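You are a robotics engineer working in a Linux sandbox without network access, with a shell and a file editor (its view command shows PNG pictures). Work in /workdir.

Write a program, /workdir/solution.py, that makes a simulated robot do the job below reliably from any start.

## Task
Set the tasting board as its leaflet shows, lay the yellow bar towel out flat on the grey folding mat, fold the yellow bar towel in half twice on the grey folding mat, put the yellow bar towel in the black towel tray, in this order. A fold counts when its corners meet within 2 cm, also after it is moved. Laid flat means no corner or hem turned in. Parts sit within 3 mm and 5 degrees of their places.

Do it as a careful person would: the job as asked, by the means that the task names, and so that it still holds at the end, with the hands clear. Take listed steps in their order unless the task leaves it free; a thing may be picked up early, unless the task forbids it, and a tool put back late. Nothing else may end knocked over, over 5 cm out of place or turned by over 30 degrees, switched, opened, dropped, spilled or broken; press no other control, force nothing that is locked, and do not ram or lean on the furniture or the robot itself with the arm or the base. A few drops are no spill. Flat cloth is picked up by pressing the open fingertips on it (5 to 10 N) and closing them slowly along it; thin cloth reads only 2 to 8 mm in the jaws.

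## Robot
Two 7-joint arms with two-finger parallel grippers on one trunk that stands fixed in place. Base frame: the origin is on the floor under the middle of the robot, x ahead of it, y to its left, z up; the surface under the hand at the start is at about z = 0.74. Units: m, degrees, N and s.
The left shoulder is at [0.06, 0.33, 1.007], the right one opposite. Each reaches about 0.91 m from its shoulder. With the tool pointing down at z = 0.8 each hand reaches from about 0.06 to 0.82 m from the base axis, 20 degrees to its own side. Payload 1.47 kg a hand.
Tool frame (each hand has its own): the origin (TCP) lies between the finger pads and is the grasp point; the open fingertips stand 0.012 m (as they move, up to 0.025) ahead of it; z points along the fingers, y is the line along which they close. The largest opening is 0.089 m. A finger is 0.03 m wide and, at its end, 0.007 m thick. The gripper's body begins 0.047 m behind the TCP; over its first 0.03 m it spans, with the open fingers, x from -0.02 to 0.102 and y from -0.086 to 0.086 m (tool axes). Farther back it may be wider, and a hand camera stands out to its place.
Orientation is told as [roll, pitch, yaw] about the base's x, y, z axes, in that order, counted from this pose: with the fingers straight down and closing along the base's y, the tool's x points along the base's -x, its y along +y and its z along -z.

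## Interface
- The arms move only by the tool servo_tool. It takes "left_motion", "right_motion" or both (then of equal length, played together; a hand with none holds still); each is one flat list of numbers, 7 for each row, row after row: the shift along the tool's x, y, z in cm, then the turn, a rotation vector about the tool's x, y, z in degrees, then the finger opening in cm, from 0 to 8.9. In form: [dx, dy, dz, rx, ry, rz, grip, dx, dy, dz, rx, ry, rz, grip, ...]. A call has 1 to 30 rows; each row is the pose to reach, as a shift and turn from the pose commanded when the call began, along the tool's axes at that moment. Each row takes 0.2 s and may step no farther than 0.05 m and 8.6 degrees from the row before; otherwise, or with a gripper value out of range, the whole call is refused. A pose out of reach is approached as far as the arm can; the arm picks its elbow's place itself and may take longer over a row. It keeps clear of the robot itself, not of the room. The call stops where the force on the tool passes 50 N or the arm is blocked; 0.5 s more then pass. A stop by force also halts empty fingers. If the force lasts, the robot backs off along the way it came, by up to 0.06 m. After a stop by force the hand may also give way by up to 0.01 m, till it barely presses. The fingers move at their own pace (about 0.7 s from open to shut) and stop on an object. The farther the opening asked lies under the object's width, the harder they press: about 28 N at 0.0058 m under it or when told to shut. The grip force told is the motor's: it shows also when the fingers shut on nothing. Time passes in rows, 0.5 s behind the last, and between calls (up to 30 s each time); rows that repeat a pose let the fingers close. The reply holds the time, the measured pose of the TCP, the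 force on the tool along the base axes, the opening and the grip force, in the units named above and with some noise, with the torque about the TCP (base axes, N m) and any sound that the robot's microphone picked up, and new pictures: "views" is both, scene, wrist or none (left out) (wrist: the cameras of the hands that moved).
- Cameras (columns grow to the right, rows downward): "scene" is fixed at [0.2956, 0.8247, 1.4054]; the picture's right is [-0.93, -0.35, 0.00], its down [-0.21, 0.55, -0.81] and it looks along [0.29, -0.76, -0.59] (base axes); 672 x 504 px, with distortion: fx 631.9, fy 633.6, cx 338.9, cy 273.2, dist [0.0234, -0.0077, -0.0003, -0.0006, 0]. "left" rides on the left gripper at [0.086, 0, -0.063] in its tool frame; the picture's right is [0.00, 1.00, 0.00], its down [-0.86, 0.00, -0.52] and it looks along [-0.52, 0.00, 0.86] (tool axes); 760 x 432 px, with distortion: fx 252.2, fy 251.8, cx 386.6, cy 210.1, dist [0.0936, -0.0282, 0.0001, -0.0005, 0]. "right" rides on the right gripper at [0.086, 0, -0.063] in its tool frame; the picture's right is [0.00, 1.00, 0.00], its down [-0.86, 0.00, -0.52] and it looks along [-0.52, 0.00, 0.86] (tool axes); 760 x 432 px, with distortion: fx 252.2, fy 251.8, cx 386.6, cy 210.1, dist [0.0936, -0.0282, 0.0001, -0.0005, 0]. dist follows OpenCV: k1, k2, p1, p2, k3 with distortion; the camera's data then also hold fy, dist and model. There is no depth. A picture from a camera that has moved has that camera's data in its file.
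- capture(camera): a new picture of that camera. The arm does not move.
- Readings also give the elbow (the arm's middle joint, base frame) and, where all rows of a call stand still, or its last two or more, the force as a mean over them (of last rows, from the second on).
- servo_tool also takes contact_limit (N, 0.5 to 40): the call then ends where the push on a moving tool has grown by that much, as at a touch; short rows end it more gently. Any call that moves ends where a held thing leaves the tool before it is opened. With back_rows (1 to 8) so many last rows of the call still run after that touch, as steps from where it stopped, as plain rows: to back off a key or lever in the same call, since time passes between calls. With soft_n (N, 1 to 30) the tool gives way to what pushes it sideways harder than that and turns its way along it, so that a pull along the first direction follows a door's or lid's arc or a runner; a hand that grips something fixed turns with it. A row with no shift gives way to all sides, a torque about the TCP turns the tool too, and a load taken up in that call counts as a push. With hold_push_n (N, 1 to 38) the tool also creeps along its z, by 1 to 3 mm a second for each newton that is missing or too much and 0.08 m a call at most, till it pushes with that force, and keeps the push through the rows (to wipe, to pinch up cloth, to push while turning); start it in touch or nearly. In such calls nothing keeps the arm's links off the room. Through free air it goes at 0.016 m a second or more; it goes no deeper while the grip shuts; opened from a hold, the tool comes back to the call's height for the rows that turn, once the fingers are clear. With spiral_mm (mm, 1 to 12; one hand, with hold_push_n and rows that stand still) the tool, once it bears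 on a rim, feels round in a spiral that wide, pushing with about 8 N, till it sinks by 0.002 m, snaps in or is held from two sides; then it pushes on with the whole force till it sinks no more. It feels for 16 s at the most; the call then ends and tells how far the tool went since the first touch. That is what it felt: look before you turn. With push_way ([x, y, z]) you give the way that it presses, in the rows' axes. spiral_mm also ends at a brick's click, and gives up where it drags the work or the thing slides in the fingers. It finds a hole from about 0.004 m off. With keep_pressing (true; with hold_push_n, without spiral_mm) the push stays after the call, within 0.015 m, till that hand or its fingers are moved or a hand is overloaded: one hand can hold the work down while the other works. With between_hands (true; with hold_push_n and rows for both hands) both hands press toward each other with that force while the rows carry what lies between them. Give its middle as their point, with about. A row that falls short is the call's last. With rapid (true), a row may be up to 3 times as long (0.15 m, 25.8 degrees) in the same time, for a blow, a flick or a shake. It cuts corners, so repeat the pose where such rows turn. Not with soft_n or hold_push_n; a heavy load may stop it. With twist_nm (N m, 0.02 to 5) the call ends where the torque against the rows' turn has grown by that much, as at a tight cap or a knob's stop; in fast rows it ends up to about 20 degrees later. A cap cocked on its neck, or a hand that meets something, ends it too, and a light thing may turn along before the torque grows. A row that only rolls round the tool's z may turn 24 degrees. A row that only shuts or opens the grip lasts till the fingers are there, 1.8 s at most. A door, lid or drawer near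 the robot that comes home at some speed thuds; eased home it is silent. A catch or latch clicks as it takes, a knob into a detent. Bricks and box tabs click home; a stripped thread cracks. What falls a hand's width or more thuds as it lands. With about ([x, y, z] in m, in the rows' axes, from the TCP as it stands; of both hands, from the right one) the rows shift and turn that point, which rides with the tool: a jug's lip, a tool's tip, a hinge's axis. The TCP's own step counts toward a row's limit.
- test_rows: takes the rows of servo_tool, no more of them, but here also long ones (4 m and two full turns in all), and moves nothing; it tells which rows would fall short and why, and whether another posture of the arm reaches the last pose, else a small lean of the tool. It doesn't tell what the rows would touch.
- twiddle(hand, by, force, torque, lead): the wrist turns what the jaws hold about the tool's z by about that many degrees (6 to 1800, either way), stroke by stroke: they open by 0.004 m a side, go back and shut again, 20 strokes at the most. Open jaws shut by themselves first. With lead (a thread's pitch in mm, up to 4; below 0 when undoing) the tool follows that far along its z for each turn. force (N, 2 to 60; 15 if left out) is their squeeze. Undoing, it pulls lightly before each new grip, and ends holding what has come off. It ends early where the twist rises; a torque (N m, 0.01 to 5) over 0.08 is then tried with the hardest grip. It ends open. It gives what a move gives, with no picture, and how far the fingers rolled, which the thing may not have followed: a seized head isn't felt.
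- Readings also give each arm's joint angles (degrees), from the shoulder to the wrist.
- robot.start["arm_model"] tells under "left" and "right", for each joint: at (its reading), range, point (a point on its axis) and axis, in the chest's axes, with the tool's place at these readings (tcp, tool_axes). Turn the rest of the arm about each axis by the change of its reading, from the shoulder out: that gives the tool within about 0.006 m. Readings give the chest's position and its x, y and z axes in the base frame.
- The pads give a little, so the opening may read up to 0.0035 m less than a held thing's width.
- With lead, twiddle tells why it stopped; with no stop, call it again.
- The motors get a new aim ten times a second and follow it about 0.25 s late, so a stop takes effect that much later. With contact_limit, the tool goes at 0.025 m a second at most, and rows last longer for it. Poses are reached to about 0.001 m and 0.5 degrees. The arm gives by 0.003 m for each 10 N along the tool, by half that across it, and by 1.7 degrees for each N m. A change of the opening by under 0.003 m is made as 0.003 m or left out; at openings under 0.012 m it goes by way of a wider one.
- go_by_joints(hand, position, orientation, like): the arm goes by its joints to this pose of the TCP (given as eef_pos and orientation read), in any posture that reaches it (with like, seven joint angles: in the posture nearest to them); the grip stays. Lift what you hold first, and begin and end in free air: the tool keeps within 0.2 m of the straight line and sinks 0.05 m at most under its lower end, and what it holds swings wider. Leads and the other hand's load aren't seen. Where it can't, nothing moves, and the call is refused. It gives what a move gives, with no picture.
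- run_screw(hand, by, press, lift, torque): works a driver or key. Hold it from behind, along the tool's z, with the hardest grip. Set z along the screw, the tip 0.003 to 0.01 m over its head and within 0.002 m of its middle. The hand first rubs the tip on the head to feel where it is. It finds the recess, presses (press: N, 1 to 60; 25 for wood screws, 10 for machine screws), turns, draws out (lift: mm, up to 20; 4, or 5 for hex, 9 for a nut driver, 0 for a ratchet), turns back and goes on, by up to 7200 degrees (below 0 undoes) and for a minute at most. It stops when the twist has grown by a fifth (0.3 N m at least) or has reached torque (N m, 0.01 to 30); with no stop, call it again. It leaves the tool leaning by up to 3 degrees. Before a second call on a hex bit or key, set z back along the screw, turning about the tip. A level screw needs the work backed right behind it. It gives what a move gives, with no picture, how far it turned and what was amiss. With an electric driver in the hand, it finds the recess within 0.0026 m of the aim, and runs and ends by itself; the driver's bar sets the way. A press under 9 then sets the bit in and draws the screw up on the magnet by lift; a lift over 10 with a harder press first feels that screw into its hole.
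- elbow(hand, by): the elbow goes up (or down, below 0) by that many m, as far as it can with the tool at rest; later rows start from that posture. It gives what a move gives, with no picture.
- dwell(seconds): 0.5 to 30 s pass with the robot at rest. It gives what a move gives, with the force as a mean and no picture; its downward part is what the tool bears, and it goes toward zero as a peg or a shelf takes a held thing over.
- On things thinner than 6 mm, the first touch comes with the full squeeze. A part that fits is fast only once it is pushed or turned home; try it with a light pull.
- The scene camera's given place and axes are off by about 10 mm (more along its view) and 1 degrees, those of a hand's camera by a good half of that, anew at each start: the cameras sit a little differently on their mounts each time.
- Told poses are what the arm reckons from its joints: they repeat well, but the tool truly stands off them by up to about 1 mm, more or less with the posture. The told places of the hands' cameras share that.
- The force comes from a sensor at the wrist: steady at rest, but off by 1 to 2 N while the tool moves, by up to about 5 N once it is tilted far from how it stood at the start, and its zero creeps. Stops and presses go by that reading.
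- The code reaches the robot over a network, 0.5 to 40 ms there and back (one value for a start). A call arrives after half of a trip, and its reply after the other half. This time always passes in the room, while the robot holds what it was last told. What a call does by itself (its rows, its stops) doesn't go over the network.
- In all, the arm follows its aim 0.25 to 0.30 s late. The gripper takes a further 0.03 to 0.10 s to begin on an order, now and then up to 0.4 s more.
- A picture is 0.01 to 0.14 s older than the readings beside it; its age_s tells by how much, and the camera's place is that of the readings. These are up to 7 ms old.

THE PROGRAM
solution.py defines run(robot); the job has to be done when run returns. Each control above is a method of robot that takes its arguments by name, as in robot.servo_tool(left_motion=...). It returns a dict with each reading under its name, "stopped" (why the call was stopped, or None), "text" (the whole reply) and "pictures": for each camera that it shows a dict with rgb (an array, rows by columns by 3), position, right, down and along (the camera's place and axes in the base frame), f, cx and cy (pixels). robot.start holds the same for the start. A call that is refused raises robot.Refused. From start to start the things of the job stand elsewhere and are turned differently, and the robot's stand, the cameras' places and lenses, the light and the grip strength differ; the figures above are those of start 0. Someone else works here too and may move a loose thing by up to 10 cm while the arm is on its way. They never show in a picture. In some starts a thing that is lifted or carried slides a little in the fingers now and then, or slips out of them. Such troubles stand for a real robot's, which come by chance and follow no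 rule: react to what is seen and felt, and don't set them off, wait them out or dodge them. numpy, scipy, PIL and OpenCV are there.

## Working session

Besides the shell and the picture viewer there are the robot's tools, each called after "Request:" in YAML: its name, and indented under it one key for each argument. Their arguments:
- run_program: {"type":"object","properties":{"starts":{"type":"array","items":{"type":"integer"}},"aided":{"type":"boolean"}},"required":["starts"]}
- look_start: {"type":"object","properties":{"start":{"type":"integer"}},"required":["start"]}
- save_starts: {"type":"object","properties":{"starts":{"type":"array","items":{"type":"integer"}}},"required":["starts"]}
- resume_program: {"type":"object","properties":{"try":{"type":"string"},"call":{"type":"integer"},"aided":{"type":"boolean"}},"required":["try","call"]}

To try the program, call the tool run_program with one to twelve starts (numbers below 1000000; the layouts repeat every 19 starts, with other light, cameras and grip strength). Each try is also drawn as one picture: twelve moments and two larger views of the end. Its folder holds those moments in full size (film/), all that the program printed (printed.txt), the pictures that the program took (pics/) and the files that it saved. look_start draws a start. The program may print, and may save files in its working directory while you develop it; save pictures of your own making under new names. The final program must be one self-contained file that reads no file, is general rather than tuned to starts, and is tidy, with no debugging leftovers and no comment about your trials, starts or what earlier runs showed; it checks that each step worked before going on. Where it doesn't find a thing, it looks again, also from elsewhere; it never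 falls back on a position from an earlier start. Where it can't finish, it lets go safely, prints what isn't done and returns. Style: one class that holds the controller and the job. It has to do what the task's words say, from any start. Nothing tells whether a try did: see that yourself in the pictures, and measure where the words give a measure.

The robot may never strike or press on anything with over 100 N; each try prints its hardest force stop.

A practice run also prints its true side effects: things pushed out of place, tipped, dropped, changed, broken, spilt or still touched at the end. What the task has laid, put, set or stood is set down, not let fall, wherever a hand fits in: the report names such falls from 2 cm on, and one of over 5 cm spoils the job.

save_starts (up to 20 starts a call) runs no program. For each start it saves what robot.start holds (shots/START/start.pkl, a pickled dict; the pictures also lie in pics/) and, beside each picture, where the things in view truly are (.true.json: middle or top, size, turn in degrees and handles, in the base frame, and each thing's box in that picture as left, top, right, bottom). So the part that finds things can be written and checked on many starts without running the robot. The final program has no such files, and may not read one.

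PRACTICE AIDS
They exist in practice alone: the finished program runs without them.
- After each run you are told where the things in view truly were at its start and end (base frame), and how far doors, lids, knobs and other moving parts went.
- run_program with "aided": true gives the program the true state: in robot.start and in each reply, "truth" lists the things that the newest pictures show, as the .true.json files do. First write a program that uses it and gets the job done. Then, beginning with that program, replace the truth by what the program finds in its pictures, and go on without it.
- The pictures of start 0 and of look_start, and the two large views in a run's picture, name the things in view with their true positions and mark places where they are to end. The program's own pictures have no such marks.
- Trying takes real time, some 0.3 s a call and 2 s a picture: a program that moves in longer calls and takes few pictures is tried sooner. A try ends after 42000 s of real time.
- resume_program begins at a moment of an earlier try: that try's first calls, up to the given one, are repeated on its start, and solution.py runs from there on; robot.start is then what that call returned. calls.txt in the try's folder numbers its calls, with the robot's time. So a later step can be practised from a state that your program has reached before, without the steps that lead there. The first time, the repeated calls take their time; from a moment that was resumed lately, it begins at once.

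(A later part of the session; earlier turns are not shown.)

```bash
cd /workdir && wc -l src/*.py && cat src/70_fold.py
```

```text
   156 src/00_head.py
   119 src/10_things.py
   139 src/20_arms.py
   259 src/30_see.py
   346 src/40_board.py
   180 src/50_cloth.py
   336 src/60_towel.py
   300 src/70_fold.py
     4 src/90_run.py
  1839 total

    # ------------------------------------------------------------------ folding and stowing

    def fold_lengthwise(self, chart):
        """Lift the towel's long middle line at both ends, and draw the hanging halves down together."""
        def station(hand, back, up):
            return aim((FOLD_X + 0.01 + back, self.towel_place()[1] + SIDE[hand] * gap / 2), 0.766 + up, 90 * SIDE[hand])

        corners = self.quad(chart)
        ends = {LEFT: corners[:2], RIGHT: corners[2:]}
        middles = {hand: (one['tip'] + other['tip']) / 2 for hand, (one, other) in ends.items()}
        way = heading(middles[LEFT] - middles[RIGHT])

        def spots():
            return {hand: (middles[hand] - 0.022 * SIDE[hand] * unit(way), way - 90 + 90 * SIDE[hand]) for hand in HANDS}

        self.hover(spots(), OPEN)
        for hand in HANDS:
            close = self.see_close(hand)
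            middles[hand] = np.mean([self.end(close, corner, BREADTH / 2) for corner in ends[hand]], 0)
        self.note('middles', middles)
        if self.gather(spots(), 0.05, 6) < 0.0016:
            self.release(dict.fromkeys(HANDS))
            raise Mishap('the middle of the towel is missed')
        gap = norm(self.told[LEFT][:2] - self.told[RIGHT][:2])
        self.sweep({hand: [self.shifted(hand, up=0.12), station(hand, 0.22, 0.146)] for hand in HANDS}, pace=0.02, rest=3)
        slope = (0.21, 0.136), (0.11, 0.09), (0.025, 0.03), (0, 0.005)
        self.sweep({hand: [station(hand, *knot) for knot in slope] for hand in HANDS}, pace=0.02, rest=1)
        self.release(dict.fromkeys(HANDS), 0.03)

    def squared(self, chart, corner, reach=None):
        """A corner of the folded towel, made exact from its edges. With reach, so much of the fold gives its heading."""
        fold = self.edge(chart, beside(corner, 0.05, 0, 0)[:2], corner['short'])
        turn = 0
        if reach:
            turn = wrap(heading(self.edge(chart, beside(corner, reach, 0, 0)[:2], corner['short']) - fold) - corner['long'])
        long, short = corner['long'] + turn, corner['long'] + turn + 90 * np.sign(wrap(corner['short'] - corner['long']))
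        hem = self.edge(chart, beside(corner, 0, 0.06, 0)[:2], long)
        return {'tip': fold + (hem - fold) @ unit(long) * unit(long), 'long': long, 'short': short}

    def pinch_fold(self, corner):
        """Pinch the fold near a corner with the left hand. Returns the corner as it was found.

        One fingertip pins the cloth, and the other sweeps the fold up to it.
        """
        def fingers(width, up):
            return tipped(beside(corner, 0.017, 0.022 - width / 2, 0.0075 + up), yaw, -30 * unit(corner['long']), width)

        span = 0.034
        easy = easy_yaw(LEFT, corner['tip'])
        yaw = easy + wrap(corner['long'] + 180 - easy)
        for _ in range(3):
            if not self.travel({**REST, LEFT: fingers(span, 0.08)}, grip=span):
                raise Mishap('a hand does not reach the towel')
            corner = self.squared(self.see_close(LEFT, 0.004), corner)
            self.go(LEFT, fingers(span, 0.025))
            self.feel(LEFT, fingers(span, -0.02), 2)
            up = self.told[LEFT][2] - fingers(span, 0)[2]
            widths = span, span, *np.linspace(span, 0.013, 5), 0, 0, 0
            self.play({LEFT: [(fingers(width, up), width) for width in widths]}, hold_push_n=6)
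            self.go(LEFT, self.shifted(LEFT, up=0.008), rest=1)
            self.note('lifter', up * 1000, self.width(LEFT) * 1000)
            if self.width(LEFT) > 0.0013:
                return corner
            self.play({LEFT: [(fingers(width, up), width) for width in widths[:1:-1]]})
            self.go(LEFT, self.shifted(LEFT, up=0.06), pace=0.02)
        raise Mishap('the fold of the towel is missed')

    def clasp(self, corner):
        """Comb the hems that hang beside the left hand together, and take them with the right one, if it can."""
        def fingers(depth, up):
            return clasping(beside(corner, 0.025, 0.06, up) + depth * inward, inward, vec(0, 0, 1), 35)

        inward = vec(*unit(corner['long'] + wrap(corner['short'] - corner['long']) / 3), 0)
        self.travel({RIGHT: fingers(-0.04, 0.165)}, grip=0.06)
        self.reading = self.robot.elbow(hand=RIGHT, by=0.3)
        for _ in range(2):
            self.go(RIGHT, fingers(-0.04, 0.125), rest=2)
            self.go(RIGHT, fingers(0.018, 0.125), pace=0.012, rest=2)
            widths = 0.05, 0.04, 0.035, 0.03, 0.026, 0.023, 0.02, 0.02
            comb = np.linspace((0.018, 0.125), (0.015, 0.095), len(widths))
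            self.play({RIGHT: [(fingers(*point), width) for point, width in zip(comb, widths)]})
            self.work_fingers({RIGHT: None}, (0.02, 0.013, 0, 0, 0))
            self.note('clasp', self.width(RIGHT) * 1000)
            if self.width(RIGHT) > 0.002:
                return True
            self.go(RIGHT, grip=0.06, rest=3)
        self.travel({RIGHT: fingers(-0.06, 0.165)}, clear=0)
        return False

    def take_end(self, corner):
        """Raise an end of the halved towel by its fold, and pass it to the right hand. Returns its open corner."""
        corner = self.pinch_fold(corner)
        back, pinched = unit(corner['long']), self.shifted(LEFT)
        way = [tipped(beside(corner, *point), pinched[3], -lean * back)
               for *point, lean in ((0.04, 0.045, 0.06, 30), (0.055, 0.06, 0.155, 40))]
        if not self.sweep({LEFT: way}, pace=0.012, rest=2):
            raise Mishap('the towel has slipped out')
        if not self.clasp(corner):
            self.go(LEFT, way[0], pinched, pace=0.012)
            self.release({LEFT: corner['short'] + 180}, 0.034)
            raise Mishap('the hems of the towel are missed')
        self.work_fingers({LEFT: None}, (0, 0.013, 0.025, 0.03))
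        self.go(LEFT, self.shifted(LEFT, 0.02 * back, 0.025), self.shifted(LEFT, 0.09 * back, 0.1), pace=0.02)
        self.travel({LEFT: REST[LEFT]})
        return opposite(corner)

    def lay_end(self, corner):
        """Draw the hanging hems down till their open corner lies on the given one, and stroke them over flat.

        The hand is twisted, since the stiff folded edge takes up more cloth in the bend. It passes on the
        open side, so that a curled corner unrolls as it meets the lower half.
        """
        slope = ((0.19, 0.065, 0.18, -15, 22), (0.13, 0.065, 0.13, -15, 22),
                 (0.086, 0.058, 0.08, 7.5, 17), (0.041, 0.046, 0.048, 25, 10))
        self.sweep({RIGHT: [hanging(corner, *knot) for knot in slope]}, pace=0.015, rest=2)
        down = hanging(corner, 0.035, 0.057, 0.02, 30, 7)
        if not self.sweep({RIGHT: [down]}, pace=0.008, rest=2):
            raise Mishap('the towel has slipped out')
        out, way = vec(*-unit(corner['long']), 0), matrix(down)[:3, 1]
        way *= np.sign(way @ out)
        stroke = (0, 0), (0.013, 0.01), (0.02, 0.02), (0.02, 0.03), (0.02, 0.04), (0.02, 0.05)
        self.play({RIGHT: [(down + (*out * shift - way * width / 2, 0, 0, 0), width) for width, shift in stroke]})
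        self.go(RIGHT, self.shifted(RIGHT, 0.02 * out[:2], 0.08), pace=0.015)
        self.go(RIGHT, self.shifted(RIGHT, up=0.1))
        self.untangle(RIGHT, -180)

    def fold_across(self, chart):
        """Take the right end of the halved towel, draw the left one clear of the board, and lay them together."""
        _, goal, _, corner = self.quad(chart)
        corner = self.take_end(self.squared(chart, corner, 0.3))
        draw = max(goal['tip'][1] - min(self.board_end() - 0.14, self.mat[1, 3] + 0.08), 0.03)
        way = [hanging(corner, along, BREADTH / 4, up, swing)
               for along, up, swing in ((0.05, 0.12, 30), (0.02, 0.16, 15), (0.155 - draw, 0.19, 15))]
        if not self.sweep({RIGHT: way}, pace=0.015, rest=2):
            raise Mishap('the towel has slipped out')
        near = goal['tip'] - draw * unit(corner['long'])
        self.travel({LEFT: aim(near + (-0.1, 0), 0.93, 180, (25, 0))}, grip=OPEN)
        close = self.see_close(LEFT, 0.008)
        goal = {**goal, 'tip': self.tip(close, near, diagonal(goal), 0.07)}
        hem = [self.edge(close, beside(goal, 0, across, 0)[:2], goal['long']) for across in (0.02, 0.11)]
        short = heading(hem[1] - hem[0])
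        self.note('goal', goal['tip'] * 1000, short)
        goal = {'tip': beside(goal, 0.002, 0.002, 0)[:2], 'long': corner['long'] + 180, 'short': short}
        self.travel({LEFT: REST[LEFT]})
        self.lay_end(goal)

    def take_hems(self, hem, way):
        """Pin the folded towel with one left fingertip, and sweep its four hems up to it with the other.

        The hand is rolled so that the sweeping fingertip stays on the table while the other presses on the cloth.
        """
        def fingers(width, up):
            width = max(width, 0.005)
            thick = np.interp(width, (0.005, 0.013, 0.03), (0.004, 0.0045, 0.0038))
            roll = np.degrees(np.arcsin(thick / (width + 0.007)))
            ahead, down = width / 2 * unit(roll)
            point = vec(*hem + (ahead - NIP) * unit(way), TABLE + thick + up - down)
            return tipped(point, way + 90, stretching(LEFT, hem) - roll * unit(way), width)

        span = NIP + 0.01
        if not self.travel({**REST, LEFT: fingers(span, 0.08)}, grip=span):
            raise Mishap('a hand does not reach the towel')
        hem = self.edge(self.see_close(LEFT, 0.008), hem, way + 180)
        self.go(LEFT, fingers(span, 0.025))
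        self.feel(LEFT, fingers(span, -0.02), 2)
        up = self.told[LEFT][2] - fingers(span, 0)[2]
        widths = span, span, *np.linspace(span, 0.013, 10), 0, 0, 0
        self.play({LEFT: [(fingers(width, up - 0.001 * (width == 0)), width) for width in widths]}, hold_push_n=10)
        self.go(LEFT, self.shifted(LEFT, 0.01 * unit(way), 0.03), pace=0.006, rest=1)
        self.note('hems', hem * 1000, way, up * 1000, self.width(LEFT) * 1000)
        if self.width(LEFT) < 0.003:
            self.set_hems(way)
            raise Mishap('not all layers of the towel are caught')

    def set_hems(self, way):
        """Set the held hems down, and draw the towel back a little with the rear fingertip, so that they unroll."""
        def fingers(width, up, back=0):
            point = vec(*rear + (width / 2 - back) * unit(way), TABLE + up + width / 2 * np.sin(np.radians(20)))
            return tipped(point, self.told[LEFT][3], stretching(LEFT, rear) + 20 * unit(way), width)

        tool = matrix(self.told[LEFT])
        rear = (tool[:3, 3] + tool[:3, 2] * tip_length(0))[:2]
        self.go(LEFT, fingers(0, 0.02), pace=0.01)
        self.play({LEFT: [(fingers(width, 0.02), width) for width in (0, 0.013, 0.025, 0.037, 0.05, 0.05)]})
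        self.feel(LEFT, fingers(0.05, 0), 2)
        up = self.told[LEFT][2] - fingers(0.05, 0)[2]
        self.note('set', up * 1000)
        self.play(self.steps({LEFT: [fingers(0.05, up, 0.015)]}, pace=0.004), hold_push_n=3)
        self.go(LEFT, self.shifted(LEFT, up=0.08), pace=0.02)

    def tow(self, way, knots):
        """Draw the folded towel by its hems through (x, y, height) knots. Returns its heading then.

        It stays flat, since its halves would slide apart if they hung. The hand turns as the towel trails it.
        """
        tool, lean = matrix(self.told[LEFT]), self.told[LEFT][4:]
        knots = np.array([tool[:3, 3] + tool[:3, 2] * tip_length(0) - (0, 0, TABLE), *knots])
        marks = np.r_[0, np.cumsum(norm(np.diff(knots, axis=0), axis=1))]
        tail, poses = knots[0, :2] - TRAIL * unit(way), []
        for mark in np.linspace(0, marks[-1], int(marks[-1] / 0.005) + 2)[1:]:
            *xy, up = (np.interp(mark, marks, values) for values in knots.T)
            way += wrap(heading(xy - tail) - way)
            tail = xy - TRAIL * unit(way)
            poses.append(tipped(vec(*xy, TABLE + up), way + 90, stretching(LEFT, xy) + lean * ramp(mark, 0.05, 0)))
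        self.sweep({LEFT: poses}, pace=0.012, rest=2)
        self.note('towed', way, self.width(LEFT) * 1000)
        return way

    def stow(self, chart):
        """Draw the folded towel round behind the board and over the rim into the tray. False if it comes undone."""
        way = 90
        for tries in itertools.count():
            middle, size, turn = cv2.minAreaRect(chart['rim'].astype(np.float32))
            self.note('in tray', 'size', np.sort(size) * 1000, chart['area'] * 1e4)
            if min(size) > BREADTH / 2 + 0.033 or not -0.017 < max(size) - LENGTH / 2 < 0.027:
                return False
            self.find_tray()
            if max(clearance(self.tray, TRAY_HALF, place) for place in chart['rim']) < 0:
                return True
            if tries == 5:
                raise RuntimeError('the towel is not in the tray')
            way += wrap(turn + 90 * (size[1] > size[0]) - way, 180)
            hem = middle + max(size) / 2 * unit(way)
            try:
                if self.tray[1, 3] - middle[1] < 0.04:
                    self.slide(LEFT, vec(*middle), self.tray[:2, 3] - middle, 4)
                else:
                    self.take_hems(hem, way)
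                    way = self.tow(way, self.course(hem - NIP * unit(way)))
                    self.set_hems(way)
                    middle = self.told[LEFT][:2] - 0.06 * unit(way)
            except Mishap as error:
                self.note('mishap', error)
                self.let_go()
            chart = self.see_towel(vec(*middle), 0.012)

    def course(self, start):
        """The (x, y, height) knots that lead the hand from a place round the board's end and along the tray."""
        along = unit(90 + wrap(heading(self.tray[:2, 1]) - 90, 180))
        lane = [(*self.tray[:2, 3] + (0.005, 0) + mark * along, up) for mark, up in (
            (-0.25, 0.03), (-0.19, 0.06), (-0.1, 0.06), (-0.02, 0.035), (0.118 - NIP, 0.02))]
        bend = [(lane[0][0] - 0.07, min(start[1] + 0.03, self.board_end() - 0.12), 0.02)] * int(start[0] < lane[0][0] - 0.08)
        return bend + [knot for knot in lane[:-1] if knot[1] > start[1] + 0.03] + lane[-1:]

    # ------------------------------------------------------------------ the job

    def fold(self, step, chart, before, after):
        """Fold the towel from one size to another. Returns its chart then, or None if it has to be laid out anew.

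        Halves that do not meet make the outline wider by half as much.
        """
        for _ in range(3):
            try:
                step(chart)
            except Mishap as error:
                self.note('mishap', error)
                self.let_go()
            chart = self.see_towel(vec(FOLD_X + 0.07, self.towel_place()[1]), 0.01 if after[1] < LENGTH else 0.006)
            misfit = self.misfit(chart, *after)
            self.note('FOLD', misfit * 1000)
            halved = np.r_[np.tile(np.less(after, before), 2), True]
            if misfit.min() > -0.013 and (misfit < np.where(halved, 0.012, 0.021)).all():
                return chart
            if abs(self.misfit(chart, *before)).max() > 0.03:
                break
        return None

    def put_towel_away(self):
        """Lay the towel out, fold it twice and stow it; from the beginning again if a fold does not hold."""
        sizes = (BREADTH, LENGTH), (BREADTH / 2, LENGTH), (BREADTH / 2, LENGTH / 2)
        for _ in range(3):
            self.undone = STEPS[1:]
            chart = self.lay_out()
            self.undone = STEPS[2:]
            chart = self.fold(self.fold_lengthwise, chart, *sizes[:2])
            chart = chart and self.fold(self.fold_across, chart, *sizes[1:])
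            if chart:
                self.undone = STEPS[3:]
                if self.stow(chart):
                    return
        self.undone = STEPS[2:]
        raise RuntimeError('the corners of the towel do not meet')

    def run(self):
        try:
            self.travel({RIGHT: REST[RIGHT]})
            self.set_board()
            self.undone = STEPS[1:]
            self.make_room()
            self.find_tray()
            self.calibrate_right()
            self.put_towel_away()
            self.undone = STEPS[:1]
            self.set_board()    # Checks the board again, and puts back what has left its place.
            self.travel(REST)
        except (RuntimeError, self.robot.Refused) as error:
            print(f'Not done: {", ".join(self.undone)} ({error}).')
            with contextlib.suppress(self.robot.Refused):
                self.let_go()
```

```bash
cd /workdir && cat src/50_cloth.py src/60_towel.py
```

```text
    # ------------------------------------------------------------------ seeing the towel

    def chart(self, view, height=0.003):
        """The towel as a view shows it, seen from above: maps of cloth, stripe and what is shown, and its outline."""
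        def blur(image, size):
            return cv2.GaussianBlur(image.astype(np.float32), (0, 0), size / CELL)

        things = self.others() + [({'solids': [block(0.13, 0.055, 0, 0.024)]}, self.board)]
        shown = self.level(view, view['free'] & ~self.shadow(view, things, 0), TOWEL_AREA, height, CELL) > 0.99
        red, green, blue = cv2.split(self.level(view, view['image'], TOWEL_AREA, height, CELL))
        brightest = np.percentile(view['image'], 99.5, (0, 1))
        glare = (np.minimum(red / brightest[0], green / brightest[1]) > 0.9) & shown
        tint = blur((1.8 * green - 0.8 * red - blue) / (red + green + 20), 0.001) * (red > 0.8 * green) * shown
        deepest = np.maximum(ndimage.maximum_filter(blur(tint, 0.003), 21), np.where(glare, 0.06, 0.11))
        yellow = ramp(tint / deepest, 0.25, 0.75)
        core = ndimage.binary_opening(yellow > np.where(glare, 0.3, 0.9), iterations=2)
        near = blur(core, 0.008)
        light = np.minimum(*(colour * near / (blur(colour * core, 0.008) + 1e-3) for colour in (red, green)))
        stripe = ramp(light, 0.8, 0.96) * (1 - yellow) * (near > 0.03) * shown
        labels, count = ndimage.label(ndimage.binary_closing((yellow + stripe > 0.5) | glare, iterations=2))
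        inside = ndimage.binary_erosion(labels, iterations=3) & (stripe > 0.8)
        aside = TOWEL_AREA[1][0] + CELL * np.arange(labels.shape[1]) < self.mat[1, 3] - MAT_HALF[1]
        worth = np.where(aside, 0.1, 1) * CELL ** 2     # In glare, other cloth beside the mat looks much the same.
        sizes = np.minimum(*(ndimage.sum(part * worth, labels, range(1, count + 1)) for part in (core, 6 * inside)))
        if not count or sizes.max() < 0.002:
            return None
        cloth = ndimage.binary_fill_holes(labels == sizes.argmax() + 1)
        rim, clear = cloth & ~ndimage.binary_erosion(cloth), ndimage.binary_erosion(shown, iterations=2)
        return {'cloth': cloth, 'stripe': np.float32(stripe * cloth), 'area': cloth.sum() * CELL ** 2,
                'rim': self.places(rim), 'free rim': self.places(rim & clear), 'middle': self.places(cloth).mean(0),
                'whole': clear[rim].mean() > 0.97}

    @staticmethod
    def places(mask):
        return np.argwhere(mask) * CELL + np.array(TOWEL_AREA)[:, 0]

    def read(self, chart, layer, points):
        return self.sample(chart[layer], ((points - np.array(TOWEL_AREA)[:, 0]) / CELL)[..., ::-1])

    def corners(self, chart):
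        """The towel's own corners that lie open, told from folds by how the stripes end; the surest first.

        Each has its tip, the headings of its long and short hem, and a score.
        """
        def mean(layer, start, end, offsets):
            return np.max([self.read(chart, layer, ends[:, None] + np.linspace((start, v), (end, v), 7) @ axes).mean(1)
                           for v in offsets], 0)

        stripe = cv2.GaussianBlur(chart['stripe'], (0, 0), 1.5)
        slope = (cv2.Sobel(stripe, -1, 0, 1) + 1j * cv2.Sobel(stripe, -1, 1, 0)) ** 2
        grain = np.degrees(np.angle(-ndimage.gaussian_filter(slope, 4)))[stripe > 0.7] / 2
        longs = np.tile(np.r_[grain, grain + 180], 2)
        shorts = longs + np.repeat((90, -90), len(longs) // 2)
        axes = np.stack([unit(longs).T, unit(shorts).T], 1)
        ends = np.tile(self.places(stripe > 0.7), (4, 1)) - 0.022 * axes[:, 0]
        if not len(ends):
            return []
        scores = np.prod([ramp(mean(layer, *lines), wrong, right) for layer, wrong, right, *lines in CORNER], 0)
        beyond = mean('cloth', -0.016, -0.008, [0, 0.02]), mean('cloth', 0.005, 0.05, [-0.032])
        scores *= 1 - 0.7 * abs(beyond[0] - beyond[1])
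        corners = []
        while scores.max() > 0.2:
            i = scores.argmax()
            near = norm(ends - ends[i], axis=1) < 0.03
            tip = ends[near & (scores > 0.8 * scores[i]) & ((axes * axes[i]).sum((1, 2)) > 1.8)].mean(0) - 0.0145 * axes[i, 1]
            on_top = min(beyond[0][i], beyond[1][i]) > 0.5
            corners.append({'tip': tip if on_top else self.tip(chart, tip, (longs[i] + shorts[i]) / 2, 0.025),
                            'long': longs[i], 'short': shorts[i], 'score': scores[i], 'on top': on_top})
            scores[near] = 0
        return corners

    @staticmethod
    def tip(chart, near, inward, radius):
        """The point of the outline near a place that stands out farthest against a heading."""
        rim = chart['rim'][norm(chart['rim'] - near, axis=1) < radius]
        if not len(rim):
            return near
        depth = rim @ unit(inward)
        return rim[depth < depth.min() + 0.002].mean(0) - 0.002 * unit(inward)

    @staticmethod
    def edge(chart, near, inward, rim='free rim'):
        """Where the outline crosses a heading within 3 cm of a place."""
        depth, aside = ((chart[rim] - near) @ unit(way) for way in (inward, inward + 90))
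        depth = depth[(abs(depth) < 0.03) & (abs(aside) < 0.015)]
        if len(depth) < 4:
            raise Mishap('the towel is not where it was')
        return near + (np.median(depth) - CELL / 2) * unit(inward)

    def end(self, chart, corner, inset):
        """The point of the short edge at a corner that lies that far from the long hem."""
        along = 0.03 * unit(corner['long'])
        hem = self.edge(chart, corner['tip'] + along, corner['short'])
        return self.edge(chart, hem - along + inset * unit(corner['short']), corner['long'], 'rim')

    def peak(self, chart, inward):
        """The outline's foremost point against a heading, as a corner, with how much blunter than square it is."""
        tip = self.tip(chart, chart['middle'], inward, 1)
        blunt = np.ptp(chart['rim'][(chart['rim'] - tip) @ unit(inward) < 0.01] @ unit(inward + 90)) / 2 - 0.01
        return {'tip': tip, 'long': inward + 45, 'short': inward - 45, 'blunt': blunt,
                'score': ramp(blunt, 0.06, 0), 'on top': False}

    def quad(self, chart):
        """The four corners of the outline: near left, far left, far right, near right."""
        turn = wrap(cv2.minAreaRect(chart['rim'].astype(np.float32))[2], 90)
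        corners = [self.peak(chart, turn + inward) for inward in (-45, -135, 135, 45)]
        for i, corner in enumerate(corners):
            sides = sorted((corners[k]['tip'] - corner['tip'] for k in (i - 1, i - 3)), key=norm)
            corner.update(short=heading(sides[0]), long=heading(sides[1]), score=max(corner['score'], 0.6))
        return corners

    def likely_corners(self, chart):
        """The corners that show as such, and the points of the outline, which may be corners that are rolled up."""
        if min(abs(self.misfit(chart, *sides)).max() for sides in ((BREADTH, LENGTH), (LENGTH, BREADTH))) < 0.05:
            return self.quad(chart)
        corners = [{**corner, 'score': corner['score'] ** (4 if corner['on top'] else 0.6)} for corner in self.corners(chart)]
        corners = [corner for corner in corners if corner['score'] > 0.66]
        for peak in sorted((self.peak(chart, inward) for inward in range(0, 360, 10)), key=lambda peak: peak['blunt']):
            if all(norm(peak['tip'] - corner['tip']) > 0.05 for corner in corners):
                known = any(norm(peak['tip'] - tip) < 0.045 for tip in self.laid_corners)
                peak['score'] *= 0.9 if known else 0.4
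                corners += [peak, {**peak, 'long': peak['short'], 'short': peak['long']}]
        return corners

    def misfit(self, chart, breadth, length):
        """How far the outline's sides and area are from those of a rectangle that lies across the robot's front."""
        tips = np.array([corner['tip'] for corner in self.quad(chart)])
        sides = norm(tips - np.roll(tips, -1, 0), axis=1)
        bulge = (chart['area'] - cv2.contourArea(tips.astype(np.float32))) / length
        return np.r_[sides - (breadth, length, breadth, length), bulge]

    def see_close(self, hand, height=0.003):
        """Chart what the hand's camera shows of the towel."""
        chart = self.chart(self.look(hand), height)
        if chart is None:
            raise Mishap('the towel is not where it was')
        return chart

    def look_down(self, hand, xy, height=1.1):
        """A view from above of a place, with the other hand out of the way."""
        offset = xy - (0.1, 0) - SHOULDER[hand]
        over = aim(SHOULDER[hand] + offset * min(1, 0.68 / norm(offset)), height, 180 * SIDE[hand], (25, 0))
        self.travel({**REST, hand: over}, grip=OPEN)
        return self.look(hand)

    def see_towel(self, near, height=0.003):
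        """Chart the whole towel. It is looked for near a place first, then all over the table."""
        for place in (near, *(self.mat[:2, 3] + shift for shift in ((0.2, 0), (0, 0), (0.15, -0.25), (0.15, 0.3)))):
            for _ in range(3):
                view = self.look_down(RIGHT if place[1] < 0.1 else LEFT, place)
                if not self.fit_board([view], slide=4):
                    self.note('board moved?')
                    self.survey([])
                chart = self.chart(view, height)
                if chart is None:
                    break
                if chart['whole'] or norm(chart['middle'] - place) < 0.03:
                    return chart
                place = chart['middle']
        raise RuntimeError('cannot find the towel')

    def find_tray(self):
        """Find the tray: where it was last or beyond the board, else all around there."""
        near = self.board[:2, 3] + (0.2, 0.05) if self.tray is None else self.tray[:2, 3]
        for shift in ((0, 0), (0, 0.12), (0, -0.12), (-0.1, 0.25), (0.1, -0.25)):
            pose = self.find_flat([self.look_down(LEFT, near + shift)], TRAY, 0.3)
            if pose is not None:
                self.tray = pose
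                return
        raise RuntimeError('cannot find the tray')

    def calibrate_right(self):
        """Fit the right hand's camera to the board and the mat, as the left one has found them."""
        views = []
        for *shift, yaw, lean in ((0.1, 0.06, -90, 0), (0.08, -0.05, -180, 20), (0.12, 0.14, -180, 25), (0.1, -0.08, -270, 0)):
            self.travel({**REST, RIGHT: aim(self.mat[:2, 3] + shift, 1.07, yaw, (lean, 0))}, grip=OPEN)
            views.append(self.look(RIGHT))
        lines = [carry(pose, line) for shape, pose in ((BOARD, self.board), (MAT, self.mat)) for line in shape['lines']]
        self.calibrate(views, {'solids': [], 'step': 0.006, 'lines': lines}, np.eye(4), np.zeros(6))

    # ------------------------------------------------------------------ handling cloth

    def holds(self, hand):
        return self.grip[hand] == 0 and self.width(hand) > 0.0008

    def clear_way(self, hand):
        self.travel({other: REST[other] for other in HANDS if other != hand})

    def hover(self, spots, width, clear=0.93):
        """Bring hands over their (place, yaw), at a height for a close look."""
        if not self.travel({hand: aim(xy, 0.86, yaw) for hand, (xy, yaw) in spots.items()}, clear, width):
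            raise Mishap('a hand does not reach the towel')

    def touch_down(self, spots, width):
        """Set the fingertips of each hand on the cloth at its (place, yaw)."""
        def fingers(hand, up):
            return aim(spots[hand][0], TABLE + tip_length(width) + up, spots[hand][1])

        self.move({hand: [fingers(hand, 0.06), fingers(hand, 0.025)] for hand in spots}, grip=width)
        for hand in spots:
            if norm(self.pose(hand)[:2] - spots[hand][0]) > 0.005 or not self.feel(hand, fingers(hand, -0.01), 2):
                raise Mishap('a hand does not reach the towel')

    def work_fingers(self, outward, widths, **options):
        """Take the fingers through some openings. Toward a hand's heading, only the finger on that side moves."""
        self.play({hand: [(self.shifted(hand, (0, 0) if way is None else (width - widths[0]) / 2 * unit(way)), width)
                          for width in widths] for hand, way in outward.items()}, **options)

    def gather(self, spots, span, force, outward=None):
        """Press the open fingertips on the cloth and close them slowly along it."""
        self.touch_down(spots, span)
        self.work_fingers(dict.fromkeys(spots, outward), (span, *np.linspace(span, 0.013, int(span / 0.007)), 0, 0, 0),
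                          hold_push_n=force)
        self.move({hand: [self.shifted(hand, up=0.008)] for hand in spots}, rest=1)
        self.note('gather', [round(self.width(hand) * 1000, 1) for hand in spots])
        return min(map(self.width, spots))

    def pinch(self, hand, edge, inward, yaw, depth, force):
        """Pin the cloth with one fingertip, that deep inside an edge, and sweep the edge up to it with the other."""
        span = depth + 0.01
        return self.gather({hand: (edge + (depth - span / 2) * unit(inward), yaw)}, span, force, inward + 180)

    def release(self, outward, span=0.05):
        """Open toward each hand's heading, so that the pinched cloth springs flat, and rise."""
        self.work_fingers(outward, (0, *np.linspace(0.013, span, 4), span, span))
        self.move({hand: [self.shifted(hand, up=0.08)] for hand in outward}, pace=0.02)

    def slide(self, hand, xy, shift, force):
        """Press the open fingertips on the towel at a place, and shift it as it lies."""
        spot = {hand: (xy, easy_yaw(hand, xy) + wrap(heading(shift) - easy_yaw(hand, xy), 180))}
        self.clear_way(hand)
        self.hover(spot, 0.06)
        self.touch_down(spot, 0.06)
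        self.play(self.steps({hand: [self.told[hand], self.shifted(hand, shift)]}, pace=0.008), hold_push_n=force)
        self.go(hand, self.shifted(hand, up=0.08), pace=0.02)

    def sweep(self, ways, **options):
        """Move hands that hold the towel. If one loses it they go on; False once neither has it."""
        for _ in range(3):
            if self.move(ways, **options) or not any(map(self.holds, ways)):
                break
            lead = next(iter(ways))
            last = np.argmin([norm(pose[:3] - self.told[lead][:3]) for pose in ways[lead]])
            ways = {hand: way[min(last + 1, len(way) - 1):] for hand, way in ways.items()}
        return any(map(self.holds, ways))

    def let_go(self):
        """Set down whatever the hands hold, and draw them back."""
        for hand in HANDS:
            if self.holds(hand) or (self.held and hand == LEFT):
                self.go(hand, aim(self.told[hand], max(min(self.told[hand][2], 0.87), 0.78), self.told[hand][3]), pace=0.02)
                self.feel(hand, aim(self.told[hand], 0.76, self.told[hand][3]), 2)
                self.go(hand, grip=0.06, rest=4)
        self.held = None
        self.travel(REST)

    # ------------------------------------------------------------------ laying the towel out

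    def board_end(self):
        """How far to the right the board reaches."""
        return carry(self.board, rectangle(0.1275, 0.0525, 0))[:, 1].min()

    def towel_place(self):
        """The middle of the open towel's place on the mat, clear of the board."""
        x, y = self.mat[:2, 3]
        return vec(x, np.clip(self.board_end() - 0.235, y - 0.038, y))

    def make_room(self):
        """Nudge the board to the left if it covers the towel's place on the mat: by under 5 cm, where that will do."""
        def fingers(past, z):
            end = self.board[:2, 3] - 0.1275 * unit(way)
            return aim(end + (past - 0.02) * unit(way), z, way, 20 * unit(way))

        for _ in range(3):
            lack = self.mat[1, 3] + 0.225 - self.board_end()
            if lack < 0.03:
                return
            way = 90 + wrap(heading(self.board[:2, 0]) - 90, 180)
            self.travel({**REST, LEFT: fingers(-0.03, 0.88)}, grip=0.06)
            there = self.fit_board([self.look(LEFT)], slide=4)
            if there:
                self.go(LEFT, fingers(-0.015, TABLE + 0.0285), pace=0.02)
                self.feel(LEFT, fingers(max(min(lack, 0.044), lack - 0.046), TABLE + 0.0285), 15)
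                self.go(LEFT, fingers(-0.015, 0.79), fingers(-0.015, 0.9))
            self.set_board()
            if there and self.board_end() > self.mat[1, 3] + 0.17:
                return
        raise RuntimeError('the board covers the mat')

    def has_room(self, hand, xy, spare=0.0):
        """Whether the hand can pinch at this place, or could once it is shifted by some spare distance."""
        clear = clearance(self.tray, TRAY_HALF, xy) > max(0.028 - spare, 0) and clearance(self.board, (0.14, 0.08), xy) > 0
        return clear and 0.17 < norm(xy - SHOULDER[hand]) < REACH + spare and xy[0] > self.mat[0, 3] - 0.19

    def pair_plan(self, pair):
        """How to lift the towel by two corners, and what that is worth.

        The plan names the hem between them, the hand that goes first, how far it draws the other corner
        into reach, the hand that still falls short if any, and each hand's first and last yaw.
        """
        line = pair[LEFT]['tip'] - pair[RIGHT]['tip']
        swing = wrap(90 - heading(line))
        arms = [np.linspace(SHOULDER[hand], pair[hand]['tip'], 20) for hand in HANDS]
        worth = pair[LEFT]['score'] * pair[RIGHT]['score'] * (1 - abs(swing) / 900) * (abs(swing) < 125)
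        worth *= ramp(norm(arms[0][:, None] - arms[1], axis=2).min(), 0.08, 0.14)
        for hem, length, gain in (('long', LENGTH, 3), ('short', BREADTH, 1.2)):
            if all(corner['score'] > 0.4 and abs(wrap(corner[hem] - heading(-SIDE[hand] * line))) < 20
                   for hand, corner in pair.items()):
                worth *= gain if abs(norm(line) - length) < 0.06 else 0.5
        worth *= 0.5 if norm(line) > LENGTH + 0.03 else 1
        hem = 'long' if norm(line) > 0.3 else 'short'
        first, second = sorted(HANDS, key=lambda hand: pair[hand]['tip'][0])
        draws = np.outer(np.arange(0, 0.09 if norm(line) > 0.25 else 0.01, 0.01), SIDE[first] * unit(heading(line)))
        far = norm(pair[second]['tip'] + draws - SHOULDER[second], axis=1)
        draw = draws[np.maximum(far, REACH - 0.004).argmin()]
        short = first if norm(pair[first]['tip'] - SHOULDER[first]) > REACH else second if far.min() > REACH else None
        yaws = {}
        for hand, corner in pair.items():
            easy = easy_yaw(hand, corner['tip'])
            bend = 90 * np.sign(wrap(corner[hem] - diagonal(corner)))
            turn = swing + wrap(-135 * SIDE[hand] - diagonal(corner) - bend - swing)
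            last = min(vec(225, 45)[:1 + (hem == 'long')] * SIDE[hand], key=lambda last: abs(last - turn - easy))
            yaws[hand] = last - turn, last
            worth *= (abs(last - turn - easy) < 160) * (0.93 if bend * SIDE[hand] > 0 else 1)
        return {'worth': worth * (0.8 if short else 1), 'pair': pair, 'hem': hem, 'order': (first, second),
                'draw': draw, 'short': short, 'yaws': yaws}

    def take_corner(self, hand, corner, yaw, slack=0.03):
        """Pinch a corner, after a close look that finds it within some slack of its place."""
        inward = diagonal(corner)
        for depth in (0.036, 0.042):
            self.hover({hand: (corner['tip'] + 0.012 * unit(inward), yaw)}, depth + 0.01, clear=0.93 * (depth < 0.04))
            chart = self.see_close(hand)
            tips = [self.tip(chart, corner['tip'], inward, slack + 0.02)]
            if corner['on top']:
                tips = [seen['tip'] for seen in self.corners(chart) if abs(wrap(seen['long'] - corner['long'])) < 30]
            tips = [tip for tip in tips if norm(tip - corner['tip']) < slack]
            self.note('corner', hand, corner['tip'], tips)
            if not tips:
                break
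            if self.pinch(hand, tips[0], inward, yaw, depth, 5) > 0.0016:
                return
            self.release({hand: inward + 180})
        raise Mishap('a corner of the towel is missed')

    def take_pair(self, plan):
        """Pinch a corner with each hand. The first one makes way for the second, or draws it into reach."""
        pair, (first, second) = plan['pair'], plan['order']
        line = pair[first]['tip'] - pair[second]['tip']
        away = unit(heading(line))
        self.clear_way(first)
        self.take_corner(first, pair[first], plan['yaws'][first][0])
        taken = self.shifted(first)
        if norm(line) < 0.25:
            self.go(first, aim(taken[:2] + 0.02 * away, 0.78, taken[3], -30 * away))
        else:
            self.go(first, self.shifted(first, plan['draw'], 0.015), pace=0.015)
        try:
            self.take_corner(second, {**pair[second], 'tip': pair[second]['tip'] + plan['draw']},
                             plan['yaws'][second][0], 0.03 + 0.7 * norm(plan['draw']))
        except Mishap:
            self.travel({second: REST[second]})
            self.go(first, taken, pace=0.015)
            self.release({first: diagonal(pair[first]) + 180})
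            raise

    def tauten(self, hang, gap):
        """Draw the hands apart till the hem between them pulls. Returns the gap at which it is just slack."""
        def pull():
            return (self.reading['right_force'][1] - self.reading['left_force'][1]) / 2

        slack = pull()
        while gap < LENGTH + 0.03 and all(map(self.holds, HANDS)) and pull() - slack < 0.7:
            gap += 0.006
            self.move({hand: [hang(hand, gap)] for hand in HANDS}, rest=2)
        self.note('taut', gap, pull() - slack)
        return gap - 0.002 - 0.002 * np.clip(pull() - slack, 0, 4)

    def spread(self, yaws, hem):
        """Lift the towel by what the hands hold till it hangs free, and draw it down flat toward the robot."""
        def station(hand, gap, share):
            """A hand's pose on the slope, from 1 at its top to 0 at its end."""
            x, y = self.towel_place()
            if hem == 'long':
                drop, lean, end = 0.255, 28, (x - 0.11, y)
            else:
                drop, lean, end = 0.38, 60, (max(0.28, x - 0.15), min(y + 0.05, -0.13))
            back, up, lean = (np.interp(share, (0, 0.1, 0.8, 0.95, 1), values) for values in (
                (0, 0.03, drop - 0.025, drop + 0.06, drop + 0.06), (0.008, 0.025, drop - 0.035, drop + 0.01, drop + 0.03),
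                (0, 0, 0.9 * lean, lean, lean)))
            inward = 12 * (hem == 'short') * min(1, 5 * up)
            return aim(vec(*end) + (back, SIDE[hand] * gap / 2), 0.766 + up, yaws[hand], (lean, -SIDE[hand] * inward))

        def lift(hand, share, rise):
            start, end = self.told[hand], station(hand, gap, 1)
            pose = start + (end - start) * (share, share, rise, share, rise, share)
            if len(yaws) == 2:
                line = self.told[LEFT][:2] - self.told[RIGHT][:2]
                turned = unit(heading(line) + share * wrap(90 - heading(line))) * (norm(line) + share * (gap - norm(line)))
                pose[:2] += SIDE[hand] / 2 * (turned - (1 - share) * line - share * vec(0, gap))
            return pose

        gap = 0.2 if hem == 'short' else min(norm(self.told[LEFT][:2] - self.told[RIGHT][:2]), 0.35)
        course = (0, 0.2), (0.15, 0.65), (0.4, 0.85), (0.7, 0.95), (1, 1)
        if not self.sweep({hand: [lift(hand, *knot) for knot in course] for hand in yaws}, pace=0.03, rest=4):
            return
        if all(map(self.holds, HANDS)):
            gap = self.tauten(lambda hand, gap: station(hand, gap, 1), gap)
            hem = 'long' if gap > 0.32 else 'short'
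        if self.sweep({hand: [station(hand, gap, share) for share in (1, 0.95, 0.8, 0.1, 0)] for hand in yaws}, pace=0.03):
            self.release({hand: 135 * SIDE[hand] for hand in yaws if self.holds(hand)})

    def inside(self, chart, hand):
        """The places well inside the outline that a hand can work at: those with room around them, if there are any."""
        depth = ndimage.distance_transform_edt(chart['cloth']) * CELL
        places = [place for place in self.places(depth > min(0.035, 0.7 * depth.max()))[::10]
                  if norm(place - SHOULDER[hand]) < REACH and abs(clearance(self.tray, TRAY_HALF, place)) > 0.045]
        return [place for place in places if self.has_room(hand, place)] or places

    def shove(self, chart, hand, tip, way, distance):
        """Slide the towel as it lies along a heading, with the fingers just ahead of a corner."""
        shift = distance * unit(way)
        xy = min(self.inside(chart, hand), key=lambda place: norm(place - tip - 0.06 * unit(way)), default=None)
        if xy is None:
            return self.fetch(chart)
        self.slide(hand, xy, shift, 6)
        self.laid_corners = [corner + shift for corner in self.laid_corners]

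    def fetch(self, chart):
        """Pick the towel up anywhere with one hand, and draw it out on the mat."""
        hand = LEFT if chart['middle'][1] > 0 else RIGHT
        places = self.inside(chart, hand)
        if not len(places):
            raise RuntimeError('the towel is out of reach')
        spot = {hand: (places[self.dice.integers(len(places))], 225 * SIDE[hand])}
        self.clear_way(hand)
        self.hover(spot, 0.05)
        self.gather(spot, 0.05, 6)
        self.spread({hand: 225 * SIDE[hand]}, 'short')

    def stroke(self, corner, under):
        """Smooth a curled corner outward with shut fingers. One that curls under is first rolled inward."""
        def fingers(depth, up):
            return aim(corner['tip'] + depth * unit(inward), TABLE + tip_length(0) + up, yaw)

        inward = diagonal(corner)
        hand = LEFT if corner['tip'][1] > self.mat[1, 3] else RIGHT
        yaw = easy_yaw(hand, corner['tip']) + wrap(inward + 90 - easy_yaw(hand, corner['tip']), 180)
        self.travel({**REST, hand: fingers(0.004 if under else 0.045, 0.06)}, grip=0)
        if under:
            self.go(hand, fingers(0.004, 0.02), pace=0.02)
            self.feel(hand, fingers(0.025, -0.008), 2)
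            up = self.told[hand][2] - fingers(0, 0)[2]
            self.play(self.steps({hand: [fingers(0.035, up), fingers(0.012 - corner['blunt'], up)]}, pace=0.005), hold_push_n=3)
        else:
            self.go(hand, fingers(0.045, 0.006), pace=0.02)
            self.go(hand, fingers(0.002, 0.006), pace=0.006)
            self.feel(hand, fingers(0.002, -0.01), 5)
        self.go(hand, self.shifted(hand, up=0.06), pace=0.02)

    def lies_open(self, chart, slack):
        """Whether the whole towel lies along the mat and on it."""
        beyond = max(clearance(self.mat, MAT_HALF, corner['tip']) for corner in self.quad(chart))
        return abs(self.misfit(chart, BREADTH, LENGTH)).max() < slack and beyond < 0.012

    def open_further(self, chart, chance):
        """Take one step toward the open towel; chance is how much the choice of corners is left to the dice."""
        corners = self.likely_corners(chart)
        self.note('corners', [(c['tip'], round(float(c['score']), 2)) for c in corners[:6]])
        pairs = [dict(zip(HANDS, two)) for two in itertools.permutations(corners, 2)]
        plans = [self.pair_plan(pair) for pair in pairs
                 if all(self.has_room(hand, corner['tip'], 0.07) for hand, corner in pair.items())]
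        plan = max(plans, key=lambda plan: plan['worth'] * (1 - chance * self.dice.random()), default={'worth': 0})
        if plan['worth'] < 0.05:
            self.note('fetch')
            return self.fetch(chart)
        self.note('pair', {k: v for k, v in plan.items() if k != 'pair'}, [c['tip'] for c in plan['pair'].values()])
        for hand, corner in plan['pair'].items():
            tip, back = corner['tip'], SHOULDER[hand] - corner['tip']
            if hand == plan['short']:
                return self.shove(chart, hand, tip, heading(back), norm(back) - REACH + 0.015)
            if clearance(self.tray, TRAY_HALF, tip) < 0.028:
                return self.shove(chart, hand, tip, heading(tip - self.tray[:2, 3]), 0.03)
        self.take_pair(plan)
        self.spread({hand: plan['yaws'][hand][1] for hand in HANDS}, plan['hem'])
        self.laid_corners = [self.told[hand][:2] for hand in HANDS if plan['pair'][hand]['score'] > 0.6]

    def lay_out(self):
        """Lay the towel out flat on the mat and return its chart.

        A pinched corner stays curled, which hardly shows from above if it stands up, so those on the right are always stroked.
        """
        strokes = 0
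        for turn in itertools.count():
            chart = self.see_towel(self.towel_place() + (0.12, 0.03))
            if self.board_end() < self.mat[1, 3] + 0.17:
                self.make_room()
            curled = {i: corner for i, corner in enumerate(self.quad(chart))
                      if corner['blunt'] > (0.0035, 0.006, 0.012)[strokes] or i > 1 and not strokes}
            self.note('flat?', 'blunt', vec(*[c['blunt'] for c in self.quad(chart)]) * 1000, 'misfit', self.misfit(chart, BREADTH, LENGTH) * 1000)
            if self.lies_open(chart, 0.018) and not curled:
                return chart
            if turn == 11:
                raise RuntimeError('the towel does not lie flat')
            try:
                if self.lies_open(chart, 0.035) and curled and strokes < 2:
                    strokes += 1
                    for i, corner in curled.items():
                        self.stroke(corner, (i == 0) == (strokes == 1))
                else:
                    strokes = 0
                    self.open_further(chart, 0.8 * ramp(turn, 3, 8))
            except Mishap as error:
                self.note('mishap', error)
                self.let_go()
```

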